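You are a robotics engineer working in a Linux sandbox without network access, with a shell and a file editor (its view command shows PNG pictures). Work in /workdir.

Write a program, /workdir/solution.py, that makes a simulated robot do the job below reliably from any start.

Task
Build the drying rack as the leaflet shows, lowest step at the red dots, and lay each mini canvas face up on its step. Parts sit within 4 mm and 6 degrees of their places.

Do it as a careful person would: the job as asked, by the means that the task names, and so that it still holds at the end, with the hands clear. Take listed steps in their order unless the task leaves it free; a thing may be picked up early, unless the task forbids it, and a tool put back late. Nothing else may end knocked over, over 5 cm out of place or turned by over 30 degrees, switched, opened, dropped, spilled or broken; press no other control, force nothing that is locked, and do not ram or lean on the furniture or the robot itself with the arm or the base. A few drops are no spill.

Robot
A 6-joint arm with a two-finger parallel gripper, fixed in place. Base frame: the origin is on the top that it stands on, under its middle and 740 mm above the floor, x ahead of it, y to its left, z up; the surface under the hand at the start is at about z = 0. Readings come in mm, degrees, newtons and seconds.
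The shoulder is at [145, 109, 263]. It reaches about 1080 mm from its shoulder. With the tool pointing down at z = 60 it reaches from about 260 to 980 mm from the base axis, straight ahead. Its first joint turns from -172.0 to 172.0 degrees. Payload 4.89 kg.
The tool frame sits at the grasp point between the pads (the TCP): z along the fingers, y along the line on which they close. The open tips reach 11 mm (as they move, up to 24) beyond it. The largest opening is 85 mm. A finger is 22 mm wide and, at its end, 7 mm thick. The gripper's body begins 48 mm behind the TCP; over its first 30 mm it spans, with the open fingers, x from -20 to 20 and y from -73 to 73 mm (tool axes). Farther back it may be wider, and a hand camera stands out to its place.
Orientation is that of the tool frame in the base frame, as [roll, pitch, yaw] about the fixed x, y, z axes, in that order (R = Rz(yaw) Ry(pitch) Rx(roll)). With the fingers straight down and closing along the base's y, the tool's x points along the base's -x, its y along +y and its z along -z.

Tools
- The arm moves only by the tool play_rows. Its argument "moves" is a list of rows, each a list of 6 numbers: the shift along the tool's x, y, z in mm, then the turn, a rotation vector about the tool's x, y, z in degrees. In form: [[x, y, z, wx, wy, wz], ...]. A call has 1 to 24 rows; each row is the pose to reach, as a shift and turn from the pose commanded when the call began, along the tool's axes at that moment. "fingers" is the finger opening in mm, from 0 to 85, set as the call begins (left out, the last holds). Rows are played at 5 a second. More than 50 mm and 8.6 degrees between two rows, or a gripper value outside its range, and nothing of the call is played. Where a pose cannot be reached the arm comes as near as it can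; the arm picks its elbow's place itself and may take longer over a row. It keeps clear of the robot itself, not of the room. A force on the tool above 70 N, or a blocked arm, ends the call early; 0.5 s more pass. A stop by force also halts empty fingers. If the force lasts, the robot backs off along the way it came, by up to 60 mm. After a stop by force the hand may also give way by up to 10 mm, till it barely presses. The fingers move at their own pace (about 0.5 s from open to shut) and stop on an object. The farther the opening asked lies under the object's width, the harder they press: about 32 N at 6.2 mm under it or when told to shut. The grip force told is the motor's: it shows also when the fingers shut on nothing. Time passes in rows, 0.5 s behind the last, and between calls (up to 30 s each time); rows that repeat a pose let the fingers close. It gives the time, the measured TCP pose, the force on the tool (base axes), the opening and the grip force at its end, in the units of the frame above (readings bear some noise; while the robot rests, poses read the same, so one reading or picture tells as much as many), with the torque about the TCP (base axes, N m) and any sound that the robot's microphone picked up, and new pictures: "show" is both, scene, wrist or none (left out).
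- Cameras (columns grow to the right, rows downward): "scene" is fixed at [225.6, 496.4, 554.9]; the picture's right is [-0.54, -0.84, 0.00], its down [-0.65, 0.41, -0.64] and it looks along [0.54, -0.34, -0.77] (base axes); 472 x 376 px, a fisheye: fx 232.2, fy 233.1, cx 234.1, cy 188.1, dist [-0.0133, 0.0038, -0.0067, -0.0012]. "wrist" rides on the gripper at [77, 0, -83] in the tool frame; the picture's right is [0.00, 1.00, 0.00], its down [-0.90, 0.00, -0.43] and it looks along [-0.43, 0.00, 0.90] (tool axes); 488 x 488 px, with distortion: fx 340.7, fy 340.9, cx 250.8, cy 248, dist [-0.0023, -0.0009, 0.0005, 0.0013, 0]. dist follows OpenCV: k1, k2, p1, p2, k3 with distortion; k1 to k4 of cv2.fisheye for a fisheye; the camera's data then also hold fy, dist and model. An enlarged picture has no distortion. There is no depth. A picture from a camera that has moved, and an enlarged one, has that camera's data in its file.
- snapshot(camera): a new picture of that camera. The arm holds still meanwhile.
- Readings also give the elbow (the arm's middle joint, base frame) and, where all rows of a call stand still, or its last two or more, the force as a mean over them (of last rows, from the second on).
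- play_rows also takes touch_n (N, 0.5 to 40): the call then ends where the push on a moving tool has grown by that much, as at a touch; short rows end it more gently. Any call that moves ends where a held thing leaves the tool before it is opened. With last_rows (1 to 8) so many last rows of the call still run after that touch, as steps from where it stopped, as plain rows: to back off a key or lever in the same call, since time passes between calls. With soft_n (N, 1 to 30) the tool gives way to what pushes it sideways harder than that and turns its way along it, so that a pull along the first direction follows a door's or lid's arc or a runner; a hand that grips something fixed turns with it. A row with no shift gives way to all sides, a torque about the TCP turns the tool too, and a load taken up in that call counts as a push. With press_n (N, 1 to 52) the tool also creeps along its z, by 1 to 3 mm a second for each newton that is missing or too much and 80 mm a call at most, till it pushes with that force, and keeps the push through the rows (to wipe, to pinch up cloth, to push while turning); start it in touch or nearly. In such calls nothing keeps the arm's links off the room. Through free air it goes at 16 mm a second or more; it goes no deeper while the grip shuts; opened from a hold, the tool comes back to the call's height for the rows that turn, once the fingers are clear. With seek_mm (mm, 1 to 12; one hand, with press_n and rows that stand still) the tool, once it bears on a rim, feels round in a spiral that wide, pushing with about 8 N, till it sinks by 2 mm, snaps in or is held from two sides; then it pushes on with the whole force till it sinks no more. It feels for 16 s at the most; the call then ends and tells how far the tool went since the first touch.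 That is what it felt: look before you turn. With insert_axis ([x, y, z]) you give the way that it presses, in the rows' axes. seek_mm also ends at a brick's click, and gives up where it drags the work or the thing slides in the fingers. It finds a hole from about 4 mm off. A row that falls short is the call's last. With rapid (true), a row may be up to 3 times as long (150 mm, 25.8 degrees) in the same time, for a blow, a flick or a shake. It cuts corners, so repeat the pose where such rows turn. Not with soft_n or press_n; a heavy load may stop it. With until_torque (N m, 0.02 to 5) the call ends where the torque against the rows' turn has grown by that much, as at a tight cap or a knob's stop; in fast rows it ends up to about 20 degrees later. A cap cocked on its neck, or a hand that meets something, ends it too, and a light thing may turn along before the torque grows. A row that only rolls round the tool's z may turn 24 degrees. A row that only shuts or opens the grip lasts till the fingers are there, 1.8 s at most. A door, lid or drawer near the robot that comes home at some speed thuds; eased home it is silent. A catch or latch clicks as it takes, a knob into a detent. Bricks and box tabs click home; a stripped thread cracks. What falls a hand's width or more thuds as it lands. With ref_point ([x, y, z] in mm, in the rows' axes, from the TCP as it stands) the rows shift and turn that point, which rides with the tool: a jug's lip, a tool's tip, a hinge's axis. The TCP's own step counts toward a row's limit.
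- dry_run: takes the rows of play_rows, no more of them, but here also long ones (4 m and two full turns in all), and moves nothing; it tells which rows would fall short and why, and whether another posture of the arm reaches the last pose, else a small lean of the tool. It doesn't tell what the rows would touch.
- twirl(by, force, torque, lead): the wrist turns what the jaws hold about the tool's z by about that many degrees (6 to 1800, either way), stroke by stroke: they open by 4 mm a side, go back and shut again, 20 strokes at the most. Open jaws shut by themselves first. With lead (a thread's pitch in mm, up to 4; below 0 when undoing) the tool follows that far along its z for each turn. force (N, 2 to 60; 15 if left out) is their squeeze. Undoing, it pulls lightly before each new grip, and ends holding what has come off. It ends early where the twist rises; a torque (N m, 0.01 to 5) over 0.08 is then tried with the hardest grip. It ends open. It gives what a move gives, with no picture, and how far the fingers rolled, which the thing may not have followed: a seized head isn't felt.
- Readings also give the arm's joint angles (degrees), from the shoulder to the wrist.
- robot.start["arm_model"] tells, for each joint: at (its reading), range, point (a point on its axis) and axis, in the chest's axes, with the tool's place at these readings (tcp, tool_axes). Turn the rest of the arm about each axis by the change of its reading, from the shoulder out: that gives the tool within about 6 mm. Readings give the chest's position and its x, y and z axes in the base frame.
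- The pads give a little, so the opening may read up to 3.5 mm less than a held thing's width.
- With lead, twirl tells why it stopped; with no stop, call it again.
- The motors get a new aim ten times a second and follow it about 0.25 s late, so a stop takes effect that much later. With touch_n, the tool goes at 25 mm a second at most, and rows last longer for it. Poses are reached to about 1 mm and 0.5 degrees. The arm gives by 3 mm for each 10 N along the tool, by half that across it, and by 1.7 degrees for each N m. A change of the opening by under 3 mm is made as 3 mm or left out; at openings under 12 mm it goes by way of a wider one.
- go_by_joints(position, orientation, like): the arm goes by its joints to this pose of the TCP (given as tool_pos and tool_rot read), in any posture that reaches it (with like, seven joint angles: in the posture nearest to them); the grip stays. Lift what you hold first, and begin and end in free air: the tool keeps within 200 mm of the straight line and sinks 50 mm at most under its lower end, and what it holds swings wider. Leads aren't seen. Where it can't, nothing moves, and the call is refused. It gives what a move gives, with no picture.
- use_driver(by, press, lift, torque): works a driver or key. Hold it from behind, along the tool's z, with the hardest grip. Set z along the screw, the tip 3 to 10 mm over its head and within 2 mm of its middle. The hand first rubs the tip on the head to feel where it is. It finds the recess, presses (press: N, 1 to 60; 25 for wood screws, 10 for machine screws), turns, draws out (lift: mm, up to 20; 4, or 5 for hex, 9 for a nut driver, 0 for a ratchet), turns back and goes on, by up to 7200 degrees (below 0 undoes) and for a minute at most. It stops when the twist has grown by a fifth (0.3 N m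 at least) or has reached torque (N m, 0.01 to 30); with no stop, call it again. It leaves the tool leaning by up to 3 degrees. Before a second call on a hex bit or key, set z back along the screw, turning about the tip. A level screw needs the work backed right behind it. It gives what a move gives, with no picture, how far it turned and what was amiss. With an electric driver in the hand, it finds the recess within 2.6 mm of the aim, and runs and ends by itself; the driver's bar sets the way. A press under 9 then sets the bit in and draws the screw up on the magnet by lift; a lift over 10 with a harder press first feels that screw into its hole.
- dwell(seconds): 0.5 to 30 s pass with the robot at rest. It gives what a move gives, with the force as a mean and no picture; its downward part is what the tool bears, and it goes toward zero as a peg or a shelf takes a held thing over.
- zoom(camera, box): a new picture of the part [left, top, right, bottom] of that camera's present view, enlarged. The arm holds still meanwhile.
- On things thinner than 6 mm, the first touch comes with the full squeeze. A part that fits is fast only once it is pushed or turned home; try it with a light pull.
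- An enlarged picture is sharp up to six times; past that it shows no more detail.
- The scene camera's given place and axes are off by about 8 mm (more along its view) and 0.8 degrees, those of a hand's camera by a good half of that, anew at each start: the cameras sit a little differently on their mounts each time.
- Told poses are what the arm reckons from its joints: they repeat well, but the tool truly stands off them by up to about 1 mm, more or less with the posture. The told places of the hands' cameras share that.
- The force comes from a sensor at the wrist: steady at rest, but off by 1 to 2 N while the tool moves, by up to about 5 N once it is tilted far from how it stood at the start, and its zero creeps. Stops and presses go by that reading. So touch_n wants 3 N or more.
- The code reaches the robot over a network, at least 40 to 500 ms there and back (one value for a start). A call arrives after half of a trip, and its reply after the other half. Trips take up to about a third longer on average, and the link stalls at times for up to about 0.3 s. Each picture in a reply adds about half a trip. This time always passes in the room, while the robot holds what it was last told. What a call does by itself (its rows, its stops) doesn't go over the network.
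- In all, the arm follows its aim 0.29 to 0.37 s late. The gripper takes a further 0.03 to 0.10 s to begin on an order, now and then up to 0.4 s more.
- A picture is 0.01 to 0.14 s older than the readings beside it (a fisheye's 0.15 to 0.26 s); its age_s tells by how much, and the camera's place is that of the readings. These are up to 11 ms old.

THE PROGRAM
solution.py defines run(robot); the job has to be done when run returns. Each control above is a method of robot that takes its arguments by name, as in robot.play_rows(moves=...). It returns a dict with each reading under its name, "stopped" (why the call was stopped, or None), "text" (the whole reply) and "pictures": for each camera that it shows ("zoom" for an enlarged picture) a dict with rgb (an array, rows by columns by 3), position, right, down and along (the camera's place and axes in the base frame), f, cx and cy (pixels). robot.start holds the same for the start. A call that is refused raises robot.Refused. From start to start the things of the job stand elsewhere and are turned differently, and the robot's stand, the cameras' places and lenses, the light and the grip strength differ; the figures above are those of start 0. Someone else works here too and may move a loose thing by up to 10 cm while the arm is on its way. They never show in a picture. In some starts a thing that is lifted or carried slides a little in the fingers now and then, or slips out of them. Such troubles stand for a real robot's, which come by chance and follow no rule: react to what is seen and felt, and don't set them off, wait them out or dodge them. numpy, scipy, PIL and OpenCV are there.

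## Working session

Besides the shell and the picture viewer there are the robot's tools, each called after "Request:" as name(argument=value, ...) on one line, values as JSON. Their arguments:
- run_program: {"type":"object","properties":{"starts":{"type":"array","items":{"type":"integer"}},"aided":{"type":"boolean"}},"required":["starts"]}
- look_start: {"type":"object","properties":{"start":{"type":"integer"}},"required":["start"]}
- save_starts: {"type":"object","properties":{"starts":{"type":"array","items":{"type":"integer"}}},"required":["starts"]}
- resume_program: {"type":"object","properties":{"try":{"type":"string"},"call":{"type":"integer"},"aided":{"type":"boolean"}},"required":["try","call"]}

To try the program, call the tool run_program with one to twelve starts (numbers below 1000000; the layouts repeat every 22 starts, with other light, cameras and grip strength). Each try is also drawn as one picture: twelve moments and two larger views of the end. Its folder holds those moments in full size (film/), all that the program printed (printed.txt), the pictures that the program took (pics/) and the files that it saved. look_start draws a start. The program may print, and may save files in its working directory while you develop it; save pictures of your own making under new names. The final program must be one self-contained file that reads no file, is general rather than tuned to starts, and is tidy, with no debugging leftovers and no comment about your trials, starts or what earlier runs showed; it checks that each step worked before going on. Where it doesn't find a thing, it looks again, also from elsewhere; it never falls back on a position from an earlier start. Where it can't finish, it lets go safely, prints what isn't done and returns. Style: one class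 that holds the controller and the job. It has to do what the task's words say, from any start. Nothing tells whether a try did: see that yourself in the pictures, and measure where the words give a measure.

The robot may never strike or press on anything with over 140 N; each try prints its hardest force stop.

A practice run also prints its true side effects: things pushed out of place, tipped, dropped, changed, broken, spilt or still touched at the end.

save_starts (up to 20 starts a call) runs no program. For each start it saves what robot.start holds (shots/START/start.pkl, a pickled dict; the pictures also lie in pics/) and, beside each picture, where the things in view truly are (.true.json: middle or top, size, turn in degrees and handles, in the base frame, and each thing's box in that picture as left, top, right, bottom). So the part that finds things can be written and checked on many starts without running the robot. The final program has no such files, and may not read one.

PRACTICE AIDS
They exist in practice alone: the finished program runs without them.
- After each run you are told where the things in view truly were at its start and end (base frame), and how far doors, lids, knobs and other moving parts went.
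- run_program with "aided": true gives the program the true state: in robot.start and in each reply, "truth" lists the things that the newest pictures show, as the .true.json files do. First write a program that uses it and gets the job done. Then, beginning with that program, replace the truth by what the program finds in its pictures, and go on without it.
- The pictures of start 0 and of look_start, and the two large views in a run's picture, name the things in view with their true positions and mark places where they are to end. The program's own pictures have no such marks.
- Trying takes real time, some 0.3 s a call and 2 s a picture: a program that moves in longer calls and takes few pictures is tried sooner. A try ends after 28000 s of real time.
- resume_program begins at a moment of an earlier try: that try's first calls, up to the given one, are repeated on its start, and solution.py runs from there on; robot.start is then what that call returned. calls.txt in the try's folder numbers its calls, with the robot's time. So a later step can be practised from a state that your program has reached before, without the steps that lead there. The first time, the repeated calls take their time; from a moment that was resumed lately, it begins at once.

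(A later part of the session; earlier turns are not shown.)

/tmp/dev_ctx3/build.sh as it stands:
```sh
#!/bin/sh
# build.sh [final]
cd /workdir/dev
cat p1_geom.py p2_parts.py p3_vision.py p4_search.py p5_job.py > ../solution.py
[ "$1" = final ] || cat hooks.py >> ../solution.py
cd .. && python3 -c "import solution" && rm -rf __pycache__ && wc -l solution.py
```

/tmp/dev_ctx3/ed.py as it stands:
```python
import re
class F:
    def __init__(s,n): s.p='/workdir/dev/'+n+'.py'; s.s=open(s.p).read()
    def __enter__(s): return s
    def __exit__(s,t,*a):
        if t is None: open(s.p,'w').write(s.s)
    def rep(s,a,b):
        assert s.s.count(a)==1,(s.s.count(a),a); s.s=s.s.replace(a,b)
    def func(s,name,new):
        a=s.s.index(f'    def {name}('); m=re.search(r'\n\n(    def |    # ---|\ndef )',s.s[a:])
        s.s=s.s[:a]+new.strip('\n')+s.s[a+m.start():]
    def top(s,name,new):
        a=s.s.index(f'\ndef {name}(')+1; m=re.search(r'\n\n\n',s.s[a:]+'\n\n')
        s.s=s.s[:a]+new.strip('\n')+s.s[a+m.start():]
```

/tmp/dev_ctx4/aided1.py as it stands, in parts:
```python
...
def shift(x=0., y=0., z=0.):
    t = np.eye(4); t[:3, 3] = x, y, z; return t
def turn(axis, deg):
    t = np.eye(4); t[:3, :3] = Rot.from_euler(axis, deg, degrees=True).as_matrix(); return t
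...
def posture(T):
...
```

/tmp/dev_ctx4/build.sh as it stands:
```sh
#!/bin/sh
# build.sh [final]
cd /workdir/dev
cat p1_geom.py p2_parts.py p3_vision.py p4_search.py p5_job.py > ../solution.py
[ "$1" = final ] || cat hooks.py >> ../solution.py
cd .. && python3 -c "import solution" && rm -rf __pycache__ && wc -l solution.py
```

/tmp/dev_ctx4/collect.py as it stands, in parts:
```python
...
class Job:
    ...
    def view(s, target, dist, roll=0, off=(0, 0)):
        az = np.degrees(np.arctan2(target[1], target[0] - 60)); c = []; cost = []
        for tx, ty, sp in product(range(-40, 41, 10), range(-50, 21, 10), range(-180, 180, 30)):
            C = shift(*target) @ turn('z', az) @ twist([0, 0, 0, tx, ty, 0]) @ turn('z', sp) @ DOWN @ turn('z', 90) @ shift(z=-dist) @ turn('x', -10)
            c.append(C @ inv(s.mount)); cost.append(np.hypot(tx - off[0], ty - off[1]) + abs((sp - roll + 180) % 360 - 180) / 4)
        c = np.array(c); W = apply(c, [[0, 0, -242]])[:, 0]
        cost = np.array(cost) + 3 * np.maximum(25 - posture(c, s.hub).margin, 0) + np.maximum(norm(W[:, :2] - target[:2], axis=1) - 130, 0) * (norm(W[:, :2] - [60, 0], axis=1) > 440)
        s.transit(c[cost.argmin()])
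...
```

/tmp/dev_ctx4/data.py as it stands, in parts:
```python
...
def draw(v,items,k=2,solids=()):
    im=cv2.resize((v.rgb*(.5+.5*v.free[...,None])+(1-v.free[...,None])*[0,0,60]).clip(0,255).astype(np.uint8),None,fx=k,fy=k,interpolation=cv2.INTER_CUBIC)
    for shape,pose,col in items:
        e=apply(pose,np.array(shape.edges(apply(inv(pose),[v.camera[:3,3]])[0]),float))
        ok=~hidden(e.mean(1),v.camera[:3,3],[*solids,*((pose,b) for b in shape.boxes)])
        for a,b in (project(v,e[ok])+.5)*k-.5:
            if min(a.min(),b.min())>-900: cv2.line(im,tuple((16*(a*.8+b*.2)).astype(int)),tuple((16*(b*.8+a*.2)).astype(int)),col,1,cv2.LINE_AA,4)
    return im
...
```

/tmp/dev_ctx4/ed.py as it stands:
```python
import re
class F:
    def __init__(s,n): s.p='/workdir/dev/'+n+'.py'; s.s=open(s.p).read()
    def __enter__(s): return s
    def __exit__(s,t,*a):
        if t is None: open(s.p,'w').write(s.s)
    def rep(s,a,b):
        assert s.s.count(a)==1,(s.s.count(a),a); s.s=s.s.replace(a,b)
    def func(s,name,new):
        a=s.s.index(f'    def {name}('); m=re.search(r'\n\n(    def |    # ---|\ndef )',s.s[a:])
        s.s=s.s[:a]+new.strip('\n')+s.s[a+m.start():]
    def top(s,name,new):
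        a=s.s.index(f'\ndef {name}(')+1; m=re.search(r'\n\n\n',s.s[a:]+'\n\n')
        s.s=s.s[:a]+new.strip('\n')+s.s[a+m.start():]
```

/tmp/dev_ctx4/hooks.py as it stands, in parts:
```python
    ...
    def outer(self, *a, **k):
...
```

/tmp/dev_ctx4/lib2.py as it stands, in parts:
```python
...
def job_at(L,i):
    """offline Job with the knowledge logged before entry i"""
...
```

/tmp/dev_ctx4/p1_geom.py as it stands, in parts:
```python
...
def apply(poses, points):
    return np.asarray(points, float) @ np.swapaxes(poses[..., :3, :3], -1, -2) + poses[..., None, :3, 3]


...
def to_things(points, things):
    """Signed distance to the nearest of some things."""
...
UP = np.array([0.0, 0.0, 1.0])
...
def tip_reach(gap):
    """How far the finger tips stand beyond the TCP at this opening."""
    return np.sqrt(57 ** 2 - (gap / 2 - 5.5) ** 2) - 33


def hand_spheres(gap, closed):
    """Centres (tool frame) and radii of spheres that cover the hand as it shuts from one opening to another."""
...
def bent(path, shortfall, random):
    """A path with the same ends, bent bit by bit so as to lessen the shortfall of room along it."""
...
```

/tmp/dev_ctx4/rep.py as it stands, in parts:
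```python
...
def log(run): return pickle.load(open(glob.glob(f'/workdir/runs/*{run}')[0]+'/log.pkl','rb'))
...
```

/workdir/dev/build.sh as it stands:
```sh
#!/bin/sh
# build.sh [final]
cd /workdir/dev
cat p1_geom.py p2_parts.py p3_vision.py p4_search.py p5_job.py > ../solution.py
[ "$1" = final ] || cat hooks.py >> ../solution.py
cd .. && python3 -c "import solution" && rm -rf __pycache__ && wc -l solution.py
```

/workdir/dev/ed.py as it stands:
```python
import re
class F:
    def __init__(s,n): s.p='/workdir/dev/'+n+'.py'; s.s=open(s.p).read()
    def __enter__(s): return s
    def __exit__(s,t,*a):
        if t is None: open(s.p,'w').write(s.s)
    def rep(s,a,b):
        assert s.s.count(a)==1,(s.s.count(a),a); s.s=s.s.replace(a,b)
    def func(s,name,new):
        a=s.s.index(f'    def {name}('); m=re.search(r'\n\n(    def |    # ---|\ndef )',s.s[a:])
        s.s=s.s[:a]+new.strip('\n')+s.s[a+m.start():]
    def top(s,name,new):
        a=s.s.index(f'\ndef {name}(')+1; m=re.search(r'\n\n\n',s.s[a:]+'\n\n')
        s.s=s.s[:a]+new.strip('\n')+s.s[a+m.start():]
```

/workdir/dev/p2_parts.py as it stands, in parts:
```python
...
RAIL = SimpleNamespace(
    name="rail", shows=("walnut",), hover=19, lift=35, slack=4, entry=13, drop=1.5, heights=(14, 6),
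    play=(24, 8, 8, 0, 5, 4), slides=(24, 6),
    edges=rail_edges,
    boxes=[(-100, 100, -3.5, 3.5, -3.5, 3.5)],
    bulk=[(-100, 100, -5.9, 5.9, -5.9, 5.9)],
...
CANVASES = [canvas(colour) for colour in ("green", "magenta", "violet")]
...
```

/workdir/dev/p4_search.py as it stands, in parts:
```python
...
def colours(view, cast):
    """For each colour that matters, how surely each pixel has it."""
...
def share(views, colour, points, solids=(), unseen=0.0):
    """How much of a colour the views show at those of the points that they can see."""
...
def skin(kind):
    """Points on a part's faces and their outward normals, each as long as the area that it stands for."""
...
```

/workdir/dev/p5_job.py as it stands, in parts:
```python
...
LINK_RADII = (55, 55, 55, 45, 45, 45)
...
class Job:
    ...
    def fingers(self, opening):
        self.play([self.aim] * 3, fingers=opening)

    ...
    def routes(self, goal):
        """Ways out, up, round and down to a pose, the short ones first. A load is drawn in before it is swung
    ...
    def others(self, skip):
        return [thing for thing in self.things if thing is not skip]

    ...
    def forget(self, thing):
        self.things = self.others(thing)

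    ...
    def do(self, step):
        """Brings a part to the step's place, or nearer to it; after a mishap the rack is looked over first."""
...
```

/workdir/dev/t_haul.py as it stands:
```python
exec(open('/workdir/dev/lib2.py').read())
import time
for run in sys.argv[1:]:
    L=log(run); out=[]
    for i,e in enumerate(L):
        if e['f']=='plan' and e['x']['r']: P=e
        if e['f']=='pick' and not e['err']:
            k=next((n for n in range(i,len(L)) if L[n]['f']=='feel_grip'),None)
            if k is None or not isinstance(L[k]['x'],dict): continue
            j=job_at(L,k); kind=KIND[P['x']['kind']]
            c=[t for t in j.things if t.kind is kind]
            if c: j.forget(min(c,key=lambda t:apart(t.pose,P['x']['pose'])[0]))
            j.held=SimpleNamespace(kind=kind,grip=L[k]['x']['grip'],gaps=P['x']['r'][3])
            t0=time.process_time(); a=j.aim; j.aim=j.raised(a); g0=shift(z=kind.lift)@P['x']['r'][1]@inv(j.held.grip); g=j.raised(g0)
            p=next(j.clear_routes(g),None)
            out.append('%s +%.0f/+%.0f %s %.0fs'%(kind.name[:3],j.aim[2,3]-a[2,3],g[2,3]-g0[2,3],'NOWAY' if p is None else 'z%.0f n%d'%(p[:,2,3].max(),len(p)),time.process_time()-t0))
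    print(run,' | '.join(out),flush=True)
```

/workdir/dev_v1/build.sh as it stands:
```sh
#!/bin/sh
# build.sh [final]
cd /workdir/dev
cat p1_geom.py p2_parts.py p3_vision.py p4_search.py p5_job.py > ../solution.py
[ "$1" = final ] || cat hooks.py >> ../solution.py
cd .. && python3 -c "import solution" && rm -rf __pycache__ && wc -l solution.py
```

```bash
cd /workdir; cp -r dev /tmp/dev_ctx5
cat > /tmp/e.py <<'E'
import sys; sys.path.insert(0,'/workdir/dev')
from ed import F
with F('p2_parts') as f:
    f.rep("bulk=[(-4, 8, -216, 216, 0, 312)],","bulk=[(-4, 8, -216, 216, 0, 312), (0, 168, -170, 170, 0, 220)],")
with F('p5_job') as f:
    f.func('load','''
    def load(self):
        """Points of the held part in the tool's frame."""
        return apply(self.held.grip, self.held.kind.edges(500 * UP).mean(1)[::2])

    def clearance(self, points, skip=None):
        """How far points are from the table, the walls and the known things."""
        free = np.minimum(points[..., 2], to_things(points, self.others(skip)))
        for corner, inward in self.walls:
            free = np.minimum(free, (points[..., :2] - corner) @ inward)
        return free
''')
    f.func('room','''
    def room(self, poses, gaps=None, skip=None):
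        """For tool poses, the margins to the robot itself and to everything around it: those of the hand
        as it is, with its load, or else those of the bare hand as it shuts from one gap to another."""
        load = self.load() if self.held and not gaps else np.zeros((0, 3))
        own, links = posture(poses, self.hub, load)
        centres, radii = hand_spheres(*(gaps or (self.gap, self.gap)))
        points = np.concatenate([apply(poses, np.vstack([centres, load])), links], -2)
        return np.array([own, (self.clearance(points, skip) - np.r_[radii, np.zeros(len(load)), LINK_RADII]).min(-1)])

    def swing_room(self, poses):
        """For tool poses, the margin that the far end of a held part would keep if it swung down in the fingers."""
        if not self.held:
            return np.full(len(poses), np.inf)
        pads, down, points = tip_reach(self.gap) * UP, -self.aim[2, :3], self.load()
        middle = apply(self.held.grip, skin(self.held.kind)[0]).mean(0) - pads
        leverage = np.cross(middle, down)[1]
        swing = np.clip(np.degrees(np.arctan2(leverage, middle[::2] @ down[::2])), -90, 90) * (abs(leverage) > 4)
        far = points[np.argsort(norm(points - pads, axis=1))[-6:]] - pads
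        fan = pads + np.vstack([apply(turn("y", part * swing / 3), far) for part in (1, 2, 3)])
        return self.clearance(apply(poses, fan)).min(-1)
''')
    f.rep("(self.load()[0] @ self.aim[2, :3]).min()","(self.load() @ self.aim[2, :3]).min()")
    f.func('clear_routes','''
    def clear_routes(self, goal):
        """The ways to a pose that keep well clear of everything, and after them those that nearly do."""
        def margins(poses):
            return np.vstack([self.room(poses), self.swing_room(poses)])

        ends = np.array([self.aim, goal])
        at_ends, wanted = margins(ends), (15, 35 if self.held else 25, 30)

        def shortfall(path, most=wanted):
            away = norm(path[:, :3, 3] - ends[:, None, :3, 3], axis=-1)
            needed = (at_ends[..., None] - 2 + np.multiply.outer((0.05, 0.15, 0.15), away)).min(1)
            return (2, 1, 0.3) @ np.maximum(np.minimum(needed, np.c_[list(most)]) - margins(path), 0)

        tight = []
        for path in self.routes(goal):
            lack = norm(shortfall(path))
            if lack:
                tight.append((lack, path))
            else:
                yield path
        for rank, (_, path) in enumerate(sorted(tight, key=itemgetter(0))[:12]):
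            path = bent(path, shortfall, self.random) if rank < 3 else path
            if not shortfall(path, (4, 9, -np.inf)).any():
                yield path
''')
    f.rep('''        own, free = self.room(column)
        margins''','''        own, free = self.room(column)
        free = np.minimum(free, self.swing_room(column))
        margins''')
E
python3 /tmp/e.py; (time python3 dev/t_haul.py 039_start54) 2>&1 | cut -c1-1500; python3 dev/rep.py 039_start54 640 735 | cut -c1-200 | grep -v ' fit '
```

```text
039_start54 tra +0/+0 z110 n18 0s | sid +0/+0 z190 n21 0s | sid +0/+20 z170 n13 0s | rai +90/+60 z320 n50 4s | rai +90/+110 z320 n47 3s | rai +90/+60 z320 n44 3s | rai +90/+70 z320 n45 2s | rai +90/+50 z270 n43 1s | rai +90/+50 z241 n30 0s | gre +80/+10 z520 n85 11s | gre +80/+10 z307 n61 15s | gre +120/+0 z353 n73 11s | gre +70/+70 z380 n34 1s | mag +0/+90 NOWAY 19s | mag +10/+10 z180 n7 0s | vio +0/+0 z230 n57 2s | mag +90/+0 z520 n153 8s | gre +30/+30 z396 n47 9s | gre +40/+40 z185 n10 0s | mag +0/+90 NOWAY 18s

real	1m46.761s
user	1m46.729s
sys	0m0.192s
648  play {'touch_n': 5} left [0.6 0.4 0.1] gap 60.8 [0.3, -0.7, 0.7]  
649  play {'fingers': 43.8} left [0.8 0.3 0.2] gap 50.7 [-1.1, 0.0, 4.1]  
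657 TRAVEL t732 call 369 cpu20 NoWay('there is no clear way')
658 DO t732 call 369 cpu27 NoWay('there is no clear way')
671  play {'touch_n': 5} left [0.3 0.3 5.7] gap 50.7 [0.4, -0.8, 1.2] stopped in row 10: the force on the tool 
672 SEAT t759 call 375 cpu0  True [0.3 0.3 0.7]
673  play {'fingers': 61} left [0. 0. 0.] gap 60.8 [0.3, -1.0, 1.0]  
676 PLAN green canvas True grip [-53.9   0.  -16.7   0.  -26.    0. ] to [262.1  74.8  91.2   0.1  -0.  135.2] cpu1
677  play {'fingers': 61} left [-0.5  0.3 -0.1] gap 60.8 [0.7, -0.4, 0.1]  
686  play {'touch_n': 5} left [-0.1 -0.6 -0.3] gap 60.8 [0.1, -0.6, 0.2]  
687  play {'fingers': 43.8} left [-0.1 -0.7 -0.2] gap 50.7 [-0.4, -0.5, 0.9]  
695 TRAVEL t790 call 388 cpu13 NoWay('there is no clear way')
696 DO t790 call 388 cpu20 NoWay('there is no clear way')
709  play {'touch_n': 5} left [-0.3 -0.1  5.3] gap 50.7 [0.8, -0.2, 1.1] stopped in row 9: the force on the tool  
710 SEAT t812 call 394 cpu0  True [-0.3 -0.1  0.3]
711  play {'fingers': 61} left [0.1 0.  0. ] gap 60.8 [-0.1, -0.2, 0.8]  
714 PLAN green canvas True grip [  17.9    0.   -15.8   18.8    0.  -179. ] to [262.1  74.8  91.2   0.1  -0.  135.2] cpu1
715  play {'fingers': 61} left [ 0.4  0.3 -0.3] gap 60.8 [0.3, -0.4, -0.7]  
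724  play {'touch_n': 5} left [-0.   0.  -0.2] gap 60.8 [0.3, -0.1, 0.3]  
725  play {'fingers': 43.8} left [-0.   0.  -0.1] gap 51.1 [0.4, -0.4, 0.8]  
```

```bash
cd /workdir; cat > /tmp/a.py <<'E'
exec(open('/workdir/dev/lib2.py').read())
L=log('039_start54')
j=job_at(L,761)
m=[t for t in j.things if t.kind is CANVASES[1]][0]
j.forget(m)
g=[e for e in L[:780] if e['f']=='feel_grip'][-1]
j.held=SimpleNamespace(kind=m.kind,grip=g['x']['grip'],gaps=(61,50.8)); j.aim=j.tool=g['tool']; j.gap=g['gap']
goal=L[780]['x']['goal']
col=np.array([shift(z=z)@j.aim for z in range(0,300,20)])
print(j.room(col)); print(j.swing_room(col)); print(j.room(goal[None]),j.swing_room(goal[None]))
c,r=hand_spheres(j.gap,j.gap)
for t in j.things:
    d=to_things(apply(col,c),[t])-r
    if d.min()<30: print(getattr(t.kind,'name','x'),d.min(1),c[d.argmin(1)][:8].tolist())
_b=bent
def bent(p,s,r):
    q=_b(p,s,r); print(len(p),norm(s(p)),'->',norm(s(q)),s(q,(4,9,-np.inf)).round()); return q
print(next(j.clear_routes(goal),None))
E
python3 /tmp/a.py
```

```text
[[133.6 133.6 133.6 133.6 133.6 133.6 133.6 133.6 133.6 133.6 133.6 133.6 128.6 120.2 111.3]
 [  5.4   2.7   2.7   4.6   7.9  13.3  15.7  15.7  15.7  15.7  15.7  15.7  15.7  15.7  15.7]]
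[-69.7 -49.7 -29.7  -9.7  10.3  24.1  24.4  27.6  33.5  40.7  40.1  40.1  41.6  45.2  50.5]
[[79.8]
 [98.6]] [21.]
x [ 5.4  2.7  2.7  4.6  7.9 13.3 20.8 26.2 33.  40.8 47.9 54.4 61.7 69.6 79. ] [[-6.0, -52.0, -62.0], [-6.0, -52.0, -62.0], [-6.0, -52.0, -62.0], [-6.0, -52.0, -62.0], [6.0, -52.0, -62.0], [6.0, -52.0, -62.0], [6.0, -52.0, -62.0], [6.0, -41.35, -26.568010518042655]]
77 18.538193964989308 -> 4.1444545874755185 [4. 0. 0. 0. 0. 0. 0. 0. 0. 0. 0. 0. 0. 0. 0. 0. 0. 0. 0. 0. 0. 0. 0. 0. 0. 0. 0. 0. 0. 0. 0. 0. 0. 0. 0. 0. 0. 0. 0. 0. 0. 0. 0. 0. 0. 0. 0. 0. 0. 0. 0. 0. 0. 0. 0. 0. 0. 0. 0. 0. 0. 0. 0. 0. 0. 0. 0. 0. 0. 0. 0. 0. 0.
 0. 0. 0. 0. 0. 0. 0. 0. 0. 0. 0. 0. 0. 0. 0. 0. 0. 0. 0. 0. 0. 0. 0. 0. 0. 0. 0. 0. 0. 0. 0. 0. 0. 0. 0. 0. 0. 0. 0. 0. 0. 0. 0. 0. 0. 0. 0. 0. 0. 0. 0. 0. 0. 0. 0. 0. 0. 0. 0. 0. 0. 0. 0. 0. 0. 0. 0. 0. 0. 0. 0. 0. 0.
 0. 0. 0. 0. 0. 0. 0.]
77 18.538193964989308 -> 4.1444545874755185 [4. 0. 0. 0. 0. 0. 0. 0. 0. 0. 0. 0. 0. 0. 0. 0. 0. 0. 0. 0. 0. 0. 0. 0. 0. 0. 0. 0. 0. 0. 0. 0. 0. 0. 0. 0. 0. 0. 0. 0. 0. 0. 0. 0. 0. 0. 0. 0. 0. 0. 0. 0. 0. 0. 0. 0. 0. 0. 0. 0. 0. 0. 0. 0. 0. 0. 0. 0. 0. 0. 0. 0. 0.
 0. 0. 0. 0. 0. 0. 0. 0. 0. 0. 0. 0. 0. 0. 0. 0. 0. 0. 0. 0. 0. 0. 0. 0. 0. 0. 0. 0. 0. 0. 0. 0. 0. 0. 0. 0. 0. 0. 0. 0. 0. 0. 0. 0. 0. 0. 0. 0. 0. 0. 0. 0. 0. 0. 0. 0. 0. 0. 0. 0. 0. 0. 0. 0. 0. 0. 0. 0. 0. 0. 0. 0. 0.
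 0. 0. 0. 0. 0. 0. 0.]
77 18.538193964989308 -> 4.1444545874755185 [4. 0. 0. 0. 0. 0. 0. 0. 0. 0. 0. 0. 0. 0. 0. 0. 0. 0. 0. 0. 0. 0. 0. 0. 0. 0. 0. 0. 0. 0. 0. 0. 0. 0. 0. 0. 0. 0. 0. 0. 0. 0. 0. 0. 0. 0. 0. 0. 0. 0. 0. 0. 0. 0. 0. 0. 0. 0. 0. 0. 0. 0. 0. 0. 0. 0. 0. 0. 0. 0. 0. 0. 0.
 0. 0. 0. 0. 0. 0. 0. 0. 0. 0. 0. 0. 0. 0. 0. 0. 0. 0. 0. 0. 0. 0. 0. 0. 0. 0. 0. 0. 0. 0. 0. 0. 0. 0. 0. 0. 0. 0. 0. 0. 0. 0. 0. 0. 0. 0. 0. 0. 0. 0. 0. 0. 0. 0. 0. 0. 0. 0. 0. 0. 0. 0. 0. 0. 0. 0. 0. 0. 0. 0. 0. 0. 0.
 0. 0. 0. 0. 0. 0. 0.]
None
```

```bash
cd /workdir; cat > /tmp/e.py <<'E'
import sys; sys.path.insert(0,'/workdir/dev')
from ed import F
with F('p5_job') as f:
    f.rep("path = bent(path, shortfall, self.random) if rank < 3 else path","path = bent(np.r_[ends[:1], path], shortfall, self.random)[1:] if rank < 3 else path")
E
python3 /tmp/e.py; (python3 dev/t_haul.py 039_start54 039_start49 039_start51 039_start56 039_start57 > /tmp/h1.txt &  python3 dev/t_haul.py 039_start58 039_start59 039_start60 039_start61 039_start62 > /tmp/h2.txt; wait); cat /tmp/h1.txt /tmp/h2.txt
```

```text
039_start54 tra +0/+0 z110 n18 0s | sid +0/+0 z190 n21 0s | sid +0/+20 z170 n13 0s | rai +90/+60 z320 n50 4s | rai +90/+110 z320 n47 3s | rai +90/+60 z320 n44 3s | rai +90/+70 z320 n45 2s | rai +90/+50 z270 n43 1s | rai +90/+50 z241 n30 0s | gre +80/+10 z520 n86 12s | gre +80/+10 z307 n62 15s | gre +120/+0 z353 n74 11s | gre +70/+70 z380 n34 1s | mag +0/+90 z520 n154 9s | mag +10/+10 z180 n7 0s | vio +0/+0 z230 n57 2s | mag +90/+0 z520 n154 8s | gre +30/+30 z396 n48 11s | gre +40/+40 z185 n10 0s | mag +0/+90 z520 n154 8s
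039_start49 tra +0/+0 z110 n39 0s | sid +0/+0 z190 n22 0s | sid +0/+0 z145 n8 0s | sid +0/+0 z152 n7 0s | rai +90/+60 z352 n102 9s | rai +90/+70 z320 n48 5s | rai +90/+60 z320 n46 4s | rai +90/+70 z270 n45 4s | rai +90/+50 z270 n46 3s | rai +90/+50 z320 n48 4s | gre +80/+80 z270 n54 1s | mag +0/+10 z320 n31 0s | vio +0/+0 z230 n28 0s
039_start51 tra +0/+0 z110 n40 1s | tra +0/+0 z110 n10 0s | sid +0/+0 z190 n21 0s | sid +0/+0 z146 n12 0s | rai +90/+60 z320 n55 4s | rai +90/+110 z320 n52 3s | rai +90/+60 z377 n100 9s | rai +90/+70 z262 n96 9s | rai +90/+50 z242 n86 7s | rai +90/+50 z242 n92 7s | gre +0/+10 z190 n26 0s | mag +0/+10 z190 n54 0s | vio +0/+0 z230 n43 1s
039_start56 tra +0/+0 z110 n18 0s | sid +0/+0 z230 n21 0s | sid +0/+0 z150 n14 0s | rai +90/+50 z320 n59 4s | rai +90/+110 z320 n54 4s | rai +90/+80 z320 n53 4s | rai +90/+70 z320 n52 4s | rai +90/+50 z320 n42 1s | rai +90/+50 z320 n43 2s | gre +70/+70 z270 n29 1s | mag +0/+10 z380 n61 6s | vio +0/+0 z230 n30 0s
039_start57 tra +0/+0 z110 n17 0s | sid +0/+0 z230 n22 0s | sid +0/+0 z150 n15 0s | rai +90/+40 z270 n48 2s | rai +90/+110 z320 n47 2s | rai +90/+70 z320 n47 2s | rai +90/+70 z320 n45 2s | rai +90/+50 z320 n46 1s | rai +90/+50 z320 n47 1s | gre +70/+70 z270 n30 1s | mag +0/+10 z230 n40 0s | vio +0/+0 z230 n54 2s
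039_start58 tra +0/+0 z110 n38 0s | tra +0/+0 z150 n44 2s | tra +0/+0 z110 n10 0s | sid +0/+0 z190 n24 0s | sid +0/+0 z150 n14 0s | rai +90/+50 z270 n56 4s | rai +90/+110 z320 n55 4s | rai +90/+80 z320 n43 1s | rai +90/+70 z320 n41 1s | rai +90/+50 z320 n41 1s | rai +90/+50 z242 n33 1s | gre +100/+100 z320 n32 1s | mag +0/+10 z230 n46 0s | mag +0/+10 z230 n45 0s | vio +90/+90 z298 n84 8s
039_start59 tra +0/+0 z110 n38 0s | sid +0/+0 z196 n48 10s | sid +0/+0 z190 n17 0s | rai +90/+60 z320 n54 6s | rai +90/+110 z320 n53 5s | rai +90/+60 z320 n50 5s | rai +90/+70 z320 n50 5s | rai +90/+50 z320 n49 4s | rai +90/+50 z320 n50 4s | gre +0/+10 z230 n30 1s | mag +0/+10 z320 n38 4s | vio +0/+0 z230 n40 0s
039_start60 tra +0/+0 z110 n18 0s | sid +0/+0 z190 n20 0s | sid +0/+0 z150 n14 0s | rai +90/+50 z270 n47 2s | rai +90/+110 z320 n47 2s | rai +90/+80 z320 n45 1s | rai +90/+70 z320 n44 1s | rai +90/+50 z320 n44 1s | rai +90/+50 z241 n43 0s | rai +90/+50 z241 n37 0s | gre +100/+100 z320 n29 0s | mag +0/+10 z230 n55 1s | vio +0/+0 z230 n63 2s | vio +0/+0 z230 n63 2s
039_start61 tra +70/+40 z190 n24 0s | tra +100/+80 z230 n25 0s | tra +80/+30 z190 n25 0s | tra +0/+0 z270 n32 1s | sid +0/+60 z205 n16 0s | sid +0/+0 z145 n11 0s | rai +90/+60 z270 n44 1s | rai +90/+110 z270 n43 0s | rai +90/+60 z320 n42 1s | rai +90/+70 z320 n43 1s | rai +90/+50 z320 n29 1s | rai +90/+50 z320 n44 1s | rai +100/+50 z320 n54 3s | gre +50/+70 z260 n52 10s | mag +0/+10 z320 n46 4s | vio +30/+110 z310 n64 7s | vio +110/+110 z315 n60 6s
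039_start62 tra +0/+0 z110 n17 0s | sid +0/+0 z190 n20 0s | sid +0/+0 z145 n8 0s | rai +90/+60 z320 n51 3s | rai +90/+70 z320 n42 1s | rai +90/+60 z320 n41 1s | rai +90/+70 z320 n41 1s | rai +90/+50 z320 n41 1s | rai +90/+50 z320 n44 3s | gre +0/+0 z190 n46 1s | mag +0/+10 z270 n43 0s | vio +0/+0 z230 n60 2s
```

```bash
cd /workdir; cat > /tmp/e.py <<'E'
import sys; sys.path.insert(0,'/workdir/dev')
from ed import F
with F('p5_job') as f:
    f.rep("tight.append((lack, path))","tight.append((lack + 0.2 * len(path), path))")
    f.rep("if rank < 3 else path","if rank < 5 else path")
E
python3 /tmp/e.py; python3 dev/t_haul.py 039_start54 > /tmp/h1.txt & python3 dev/rep.py 039_start54 790 1130 | cut -c1-190 | grep -v "^[0-9]*  play {'fingers" | awk 'NR<=110'; wait; cat /tmp/h1.txt
```

```text
802  fit magenta canvas [93, 94] q0.65 moved [-2.  -1.6 -0.  -0.  -0.   0.7] [0.6 -0.6 0.2 p-0.1 y0.8]
803  fit magenta canvas [93, 94] q0.65 moved [-2.1 -1.7 -0.  -0.  -0.   0.8] [0.5 -0.7 0.2 p-0.1 y0.9]
804  fit magenta canvas [93, 94] q0.65 moved [ 4.9 -0.  -0.  -0.  -0.   0.1] [0.5 -0.7 0.2 p-0.1 y0.9]
813  fit magenta canvas [93, 94, 95, 96] q0.58 moved [-2.1 -1.8  0.   0.  -0.   0.5] [0.5 -0.8 0.2 p-0.1 y0.6]
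814  fit magenta canvas [93, 94, 95, 96] q0.57 moved [-2.1 -1.8  0.   0.  -0.   0.5] [0.5 -0.8 0.2 p-0.1 y0.6]
815  fit magenta canvas [93, 94, 95, 96] q0.52 moved [ 0. -0.  0.  0.  0. -0.] [9.5 -0.7 0.2 p-0.1 y0.6]
817 DO t968 call 463 cpu10 
818 PLAN magenta canvas True grip [   0.     0.   -13.9   -0.    -0.  -180. ] to [311.5 125.1 121.2   0.1  -0.  135.1] cpu1
825  fit magenta canvas [97] q0.60 moved [-0.3  0.3  0.  -0.   0.  -0. ] [0.2 -0.5 0.2 p-0.1 y0.6]
826  fit magenta canvas [97] q0.60 moved [-5.  0.  0.  0.  0. -0.] [0.2 -0.5 0.2 p-0.1 y0.6]
828  play {'touch_n': 5} left [-0.4  0.5 -0.1] gap 60.8 [0.4, -0.3, 0.3]  
833  fit magenta canvas [98] q0.67 moved [-0.5 -0.1  0.4 -0.   0.1 -0.1] [0.2 -0.4 0.7 p0.0 y0.5]
834  fit magenta canvas [98] q0.65 moved [-0.5 -0.1  0.4  0.   0.2 -0.1] [0.2 -0.4 0.7 p0.1 y0.5]
841  fit magenta canvas [99] q0.69 moved [ 0.  -0.  -0.   0.   0.1 -0. ] [-0.2 0.0 0.6 p0.1 y0.1]
842  fit magenta canvas [99] q0.67 moved [ 0.  -0.  -0.1  0.   0.1 -0. ] [-0.2 0.0 0.6 p0.1 y0.1]
845  play {'touch_n': 5} left [-0.5 -0.3  5.4] gap 50.7 [0.2, -0.2, 1.2] stopped in row 9: the force on the tool  
846 SEAT t996 call 479 cpu0  True [-0.5 -0.3  0.4]
859  fit magenta canvas [100, 101] q0.60 moved [ 0.7 -0.1 -0.  -0.  -0.   0.2] [0.4 -0.5 0.2 p-0.1 y0.3]
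860  fit magenta canvas [100, 101] q0.59 moved [ 0.7 -0.  -0.  -0.  -0.   0.4] [0.5 -0.5 0.2 p-0.1 y0.5]
861  fit magenta canvas [100, 101] q0.59 moved [-5.1  0.  -0.  -0.   0.   0.2] [1.3 -0.5 0.2 p-0.1 y0.6]
863 DO t1007 call 487 cpu3 
864 PLAN violet canvas True grip [  0.    0.  -13.9   0.    0.    0. ] to [362.4 176.1 151.2   0.1  -0.  135.1] cpu1
871  fit violet canvas [102] q0.66 moved [ 1.1 -0.6  0.  -0.  -0.   0.1] [-0.2 -0.6 -0.5 p-0.0 y-0.1]
872  fit violet canvas [102] q0.56 moved [-0.3  0.   0.  -0.  -0.   0. ] [-6.5 -0.6 -0.5 p-0.0 y-0.1]
874  play {'touch_n': 5} left [ 0.8 -0.  -0.1] gap 60.8 [0.1, -0.4, 0.4]  
879  fit violet canvas [103] q0.74 moved [ 0.1 -0.1  0.2 -0.  -0.1  0.1] [-0.4 -0.2 0.6 p-0.1 y0.0]
880  fit violet canvas [103] q0.74 moved [ 0.1 -0.1  0.2 -0.  -0.1  0.1] [-0.4 -0.2 0.6 p-0.1 y-0.0]
883  play {} left [  34.5 -271.4   29.3] gap 44.1 [-0.2, -0.9, -0.4] stopped in row 24: the held thing left t Trouble('the violet canvas slipped out')
884 TRAVEL t1040 call 501 cpu2 Trouble('the violet canvas slipped out')
885 DO t1040 call 501 cpu3 Trouble('the violet canvas slipped out')
894  search violet 104 [1.14]
895  hunt [104, 105] [array([394.4, -93.8,  11.8])]
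912  hunt [106, 107, 108, 109] [array([394.7, -93. ,  13.9]), array([393.9, -95.2,  10.9])]
913  fit violet canvas [106, 107, 108, 109] q0.59 moved [ 7.6 -0.9 -4.8  0.   0.   0.2] [-0.4 1.3 0.2 p0.0 y0.5]
914  fit violet canvas [106, 107, 108, 109] q0.59 moved [-0.3 -0.9 -4.8  0.   0.   0.2] [-0.4 1.3 0.1 p0.0 y0.5]
922  fit violet canvas [106, 107, 108, 109] q0.59 moved [ 7.2  1.3 -1.7  0.   0.   0.1] [-0.4 1.3 0.1 p0.0 y0.5]
923  fit violet canvas [106, 107, 108, 109] q0.59 moved [-0.8  1.3 -1.7  0.   0.   0.1] [-0.4 1.3 0.1 p0.0 y0.5]
931  search violet 106 [1.06]
932  fit violet canvas [106, 107, 108, 109] q0.56 moved [ 3.7  2.6  0.   0.   0.  -0.5] [-0.3 1.4 -0.5 p0.0 y0.5]
933 RECOVER cpu14  [(array([397.4, -95.6,   9.1]), 'tilt 0 yaw -31')] truth [([397.0, -97.0, 9.0], 149.0, 0)]
943  fit rail [110, 111] q0.65 moved [ 0.8  0.1  0.1 -0.  -0.1 -0.2] [0.6 0.2 -0.1 p-0.2 y-0.1]
944  fit rail [110, 111] q0.65 moved [ 0.8  0.1  0.3 -0.  -0.2 -0.2] [0.5 0.2 0.0 p-0.3 y-0.1]
945  fit rail [110, 111] q0.65 moved [ 4.  0.  0.  0. -0. -0.] [0.6 0.2 -0.1 p-0.2 y-0.1]
946  fit rail [110, 111] q0.42 moved [ 0.8  0.2  0.1 -0.  -0.1 -0.4] [1.4 0.1 -0.1 p-0.2 y-0.3]
947  fit rail [110, 111] q0.41 moved [ 0.8  0.2  0.2 -0.  -0.2 -0.4] [1.3 0.2 -0.1 p-0.3 y-0.3]
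956  fit rail [110, 111, 112, 113] q0.48 moved [ 0.9  0.   0.2  0.  -0.  -0.4] [1.4 -0.0 0.0 p-0.2 y-0.3]
957  fit rail [110, 111, 112, 113] q0.49 moved [ 0.9  0.1  0.4 -0.   0.  -0.4] [1.4 0.0 0.2 p-0.1 y-0.3]
958  fit green canvas [110, 111, 112, 113] q0.56 moved [ 4.4 -0.4  0.   0.  -0.  -0.5] [0.5 -0.3 0.2 p-0.1 y-0.4]
959  fit green canvas [110, 111, 112, 113] q0.56 moved [ 4.6 -0.4  0.   0.  -0.  -0.6] [0.7 -0.3 0.2 p-0.1 y-0.5]
960  fit green canvas [110, 111, 112, 113] q0.47 moved [-0.4 -0.   0.  -0.  -0.  -0.1] [-11.9 -0.3 0.2 p-0.1 y-0.5]
961  fit magenta canvas [110, 111, 112, 113] q0.57 moved [ 0.6  0.   0.   0.  -0.  -0.1] [0.3 -0.4 0.2 p-0.1 y-0.0]
962  fit magenta canvas [110, 111, 112, 113] q0.57 moved [ 0.6  0.1  0.   0.  -0.  -0.2] [0.4 -0.4 0.2 p-0.1 y-0.1]
963  fit magenta canvas [110, 111, 112, 113] q0.51 moved [-0.4 -0.   0.   0.   0.   0.2] [6.9 -0.5 0.2 p-0.1 y0.2]
965 DO t1090 call 531 cpu21 
974  search walnut 114 [0.33]
975  search walnut 114 [0.31]
976  hunt [114, 115] [array([292.1,  85.3,  79.8]), array([249.5, 118. ,  53.5])]
993  hunt [116, 117, 118, 119] [array([278. , 101.4,  50.9]), array([287.6,  91.1,  47.8]), array([278.6, 100.6,  45.1]), array([291.4,  87. ,  48.4])]
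994  fit rail [116, 117, 118, 119] q0.40 moved [-5.9  4.3 -8.4  0.  -0.   1.2] [-1.7 -10.6 -34.4 p-0.0 y-0.1]
995  fit rail [116, 117, 118, 119] q0.37 moved [-6.5  3.3 -1.9  0.   0.   0.5] [5.7 -11.8 -27.9 p0.0 y-0.8]
1003  fit rail [116, 117, 118, 119] q0.39 moved [-0.6 -3.2 -1.5 -0.   0.   1.6] [1.3 11.4 -30.7 p0.0 y0.5]
1004  fit rail [116, 117, 118, 119] q0.35 moved [-8.9 -2.9  0.8 -0.   0.   0.1] [1.0 11.8 -28.4 p0.0 y-1.0]
1012  fit rail [116, 117, 118, 119] q0.32 moved [ 4.5 -2.1 -4.7  0.   0.   2.3] [-6.6 12.9 -36.6 p0.0 y1.2]
1013  fit rail [116, 117, 118, 119] q0.39 moved [ 4.1 -3.9  4.2 -0.   0.   1.1] [0.9 10.9 -27.7 p0.0 y-0.1]
1021  search walnut 116 [0.5, 0.44, 0.37]
1022  search walnut 116 [0.46, 0.43, 0.43]
1023 RECOVER cpu10  [(array([281.7,  91.3,  44.1]), 'tilt 1 yaw 135')] truth [([250.0, 62.0, 77.0], 135.0, 23), ([273.0, 85.0, 77.0], 135.0, 23)]
1024 PLAN t1120 call 550 cpu0 NoGrip('the rail cannot be gripped')
1025 PLAN t1120 call 550 cpu0 NoGrip('the rail cannot be gripped')
1026 PLAN magenta canvas True grip [ 30.    0.  -13.9   0.    0.    0. ] to [ 763.8   12.5    8.5   -0.    -0.  -150.2] cpu1
1033  fit magenta canvas [120] q0.67 moved [ 0.7  0.6 -0.   0.   0.   0.2] [1.0 0.2 0.2 p-0.1 y0.1]
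1034  fit magenta canvas [120] q0.57 moved [-0.1  0.   0.   0.  -0.   0. ] [-8.1 0.2 0.2 p-0.1 y0.2]
1036  play {'touch_n': 5} left [-0.3  0.5  0.2] gap 61.2 [0.8, -0.5, 0.7]  
1041  fit magenta canvas [121] q0.65 moved [-0.1  0.2 -0.1  0.  -0.   0.2] [1.4 0.1 0.3 p-0.4 y0.1]
1042  fit magenta canvas [121] q0.68 moved [ 0.   0.4 -0.6  0.   0.   0.3] [1.5 0.3 -0.2 p-0.4 y0.2]
1049  fit magenta canvas [122] q0.62 moved [ 0.1 -0.  -0.2 -0.   0.1  0.1] [0.5 -1.2 -0.3 p0.1 y0.1]
1050  fit magenta canvas [122] q0.61 moved [-0.2  0.  -0.1 -0.   0.7 -0. ] [0.2 -1.1 -0.2 p0.7 y-0.0]
1053  play {'touch_n': 5} left [-0.4  0.   5.1] gap 50.7 [0.0, -0.1, 1.0] stopped in row 11: the force on the tool 
1054 SEAT t1175 call 569 cpu0  True [-0.5  0.1  0.2]
1058 PLAN t1179 call 571 cpu0 NoGrip('the rail cannot be gripped')
1059 PLAN t1179 call 571 cpu0 NoGrip('the rail cannot be gripped')
1060 PLAN rail True grip [ -12.    -0.   -19.5   -0.    -0.  -180. ] to [ 92.2 449.9  14.    0.    0.  -29.6] cpu1
1062 TRAVEL t1181 call 572 cpu9 NoWay('there is no clear way')
1063 PICK t1181 call 572 cpu9 NoWay('there is no clear way')
1064 DO t1181 call 572 cpu25 NoWay('there is no clear way')
1065 PLAN t1181 call 572 cpu0 NoGrip('the rail cannot be gripped')
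1066 PLAN t1181 call 572 cpu0 NoGrip('the rail cannot be gripped')
1067 PLAN t1181 call 572 cpu0 NoGrip('the rail cannot be gripped')
1068 PLAN rail True grip [ 39.    6.9 -19.   19.9 -14.8  -2.6] to [109.8 481.3  14.    9.8  -2.6 -29.5] cpu1
1070 TRAVEL t1193 call 573 cpu13 NoWay('there is no clear way')
1071 PICK t1193 call 573 cpu13 NoWay('there is no clear way')
1072 DO t1193 call 573 cpu14 NoWay('there is no clear way')
1073 PLAN t1193 call 573 cpu0 NoGrip('the rail cannot be gripped')
1074 PLAN t1193 call 573 cpu0 NoGrip('the rail cannot be gripped')
1075 PLAN t1193 call 573 cpu0 NoGrip('the rail cannot be gripped')
1076 DO t1193 call 573 cpu0 NoGrip('the rail cannot be gripped')
1077 TRAVEL t1193 call 573 cpu9 NoWay('there is no clear way')
1078 TRAVEL t1193 call 573 cpu9 NoWay('there is no clear way')
1079 TRAVEL t1193 call 573 cpu9 NoWay('there is no clear way')
1080 TRAVEL t1193 call 573 cpu9 NoWay('there is no clear way')
1081 TRAVEL t1193 call 573 cpu8 NoWay('there is no clear way')
1082 DO t1193 call 573 cpu44 NoWay('the place cannot be looked at')
1083 DO t1193 call 573 cpu0 
1084 DO t1193 call 573 cpu0 
1085 TRAVEL t1193 call 573 cpu10 NoWay('there is no clear way')
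1086 TRAVEL t1193 call 573 cpu10 NoWay('there is no clear way')
1087 TRAVEL t1193 call 573 cpu9 NoWay('there is no clear way')
1088 TRAVEL t1193 call 573 cpu8 NoWay('there is no clear way')
1089 TRAVEL t1193 call 573 cpu8 NoWay('there is no clear way')
1090 TRAVEL t1193 call 573 cpu9 NoWay('there is no clear way')
039_start54 tra +0/+0 z110 n18 0s | sid +0/+0 z190 n21 0s | sid +0/+20 z170 n13 0s | rai +90/+60 z320 n50 4s | rai +90/+110 z320 n47 3s | rai +90/+60 z320 n44 3s | rai +90/+70 z320 n45 2s | rai +90/+50 z270 n43 1s | rai +90/+50 z241 n30 0s | gre +80/+10 z388 n70 13s | gre +80/+10 z307 n62 14s | gre +120/+0 z249 n64 11s | gre +70/+70 z380 n34 1s | mag +0/+90 z520 n154 9s | mag +10/+10 z180 n7 0s | vio +0/+0 z230 n57 1s | mag +90/+0 z520 n154 7s | gre +30/+30 z308 n32 8s | gre +40/+40 z185 n10 0s | mag +0/+90 z520 n154 8s
```

```bash
cd /workdir; cat > /tmp/a.py <<'E'
exec(open('/workdir/dev/lib2.py').read())
L=log('039_start54')
ims=[]
P=L[956]['pose']
for n in (110,111,112,113):
    v=view(L,n); ims.append(np.vstack([draw(v,[(RAIL,P,(0,255,0))],1,L[956]['solids']), np.dstack([255*v.colours['walnut']]*3).astype(np.uint8)]))
    print(n, share([v],'walnut',apply(P,RAIL.marks[0][2]),L[956]['solids']), share([v],'wood',apply(P,RAIL.marks[0][2]),L[956]['solids']))
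im=np.hstack(ims); print(im.shape)
cv2.imwrite('/tmp/a.png',cv2.resize(im[...,::-1],None,fx=1400/im.shape[1],fy=1400/im.shape[1],interpolation=cv2.INTER_AREA))
E
python3 /tmp/a.py
```

```text
110 0.24136023 0.4856227
111 0.26561478 0.6
112 0.28308997 0.75174147
113 0.414217 0.5017585
(976, 1952, 3)
```

View /tmp/a.png

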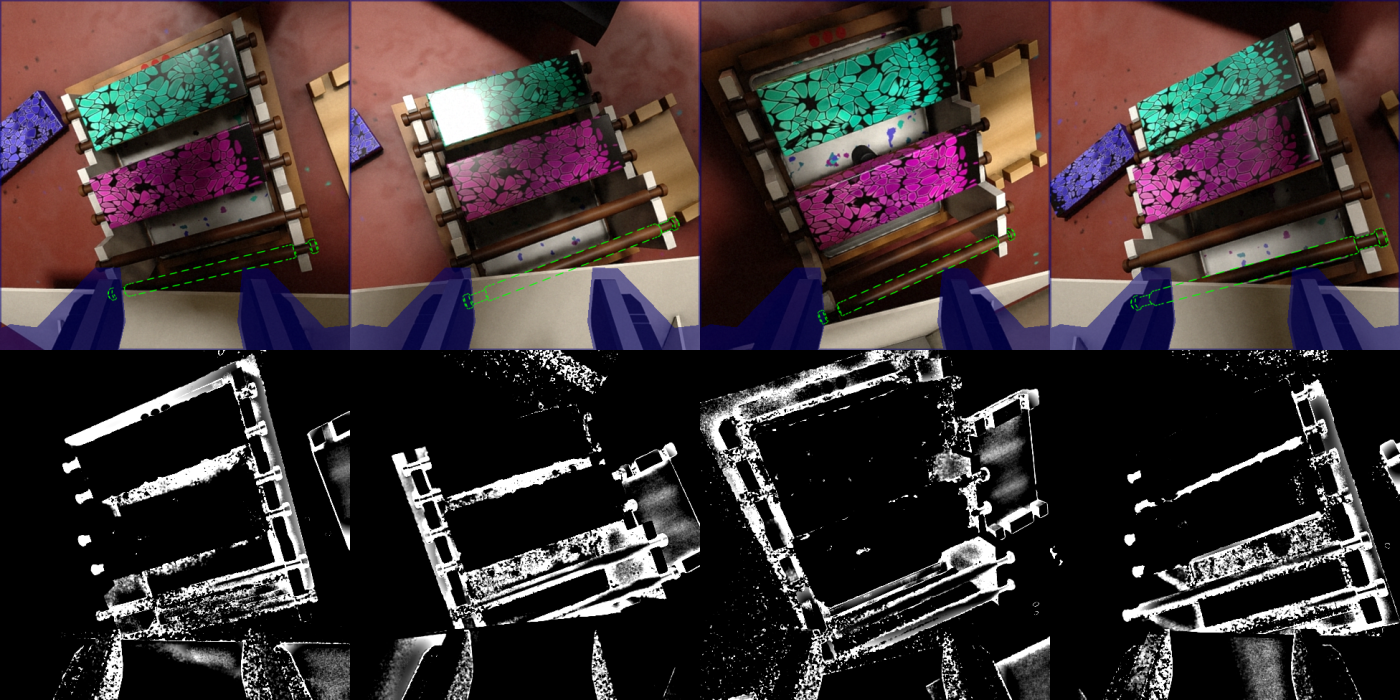

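```bash
cd /workdir; dev/build.sh
```

```text
1761 solution.py
```

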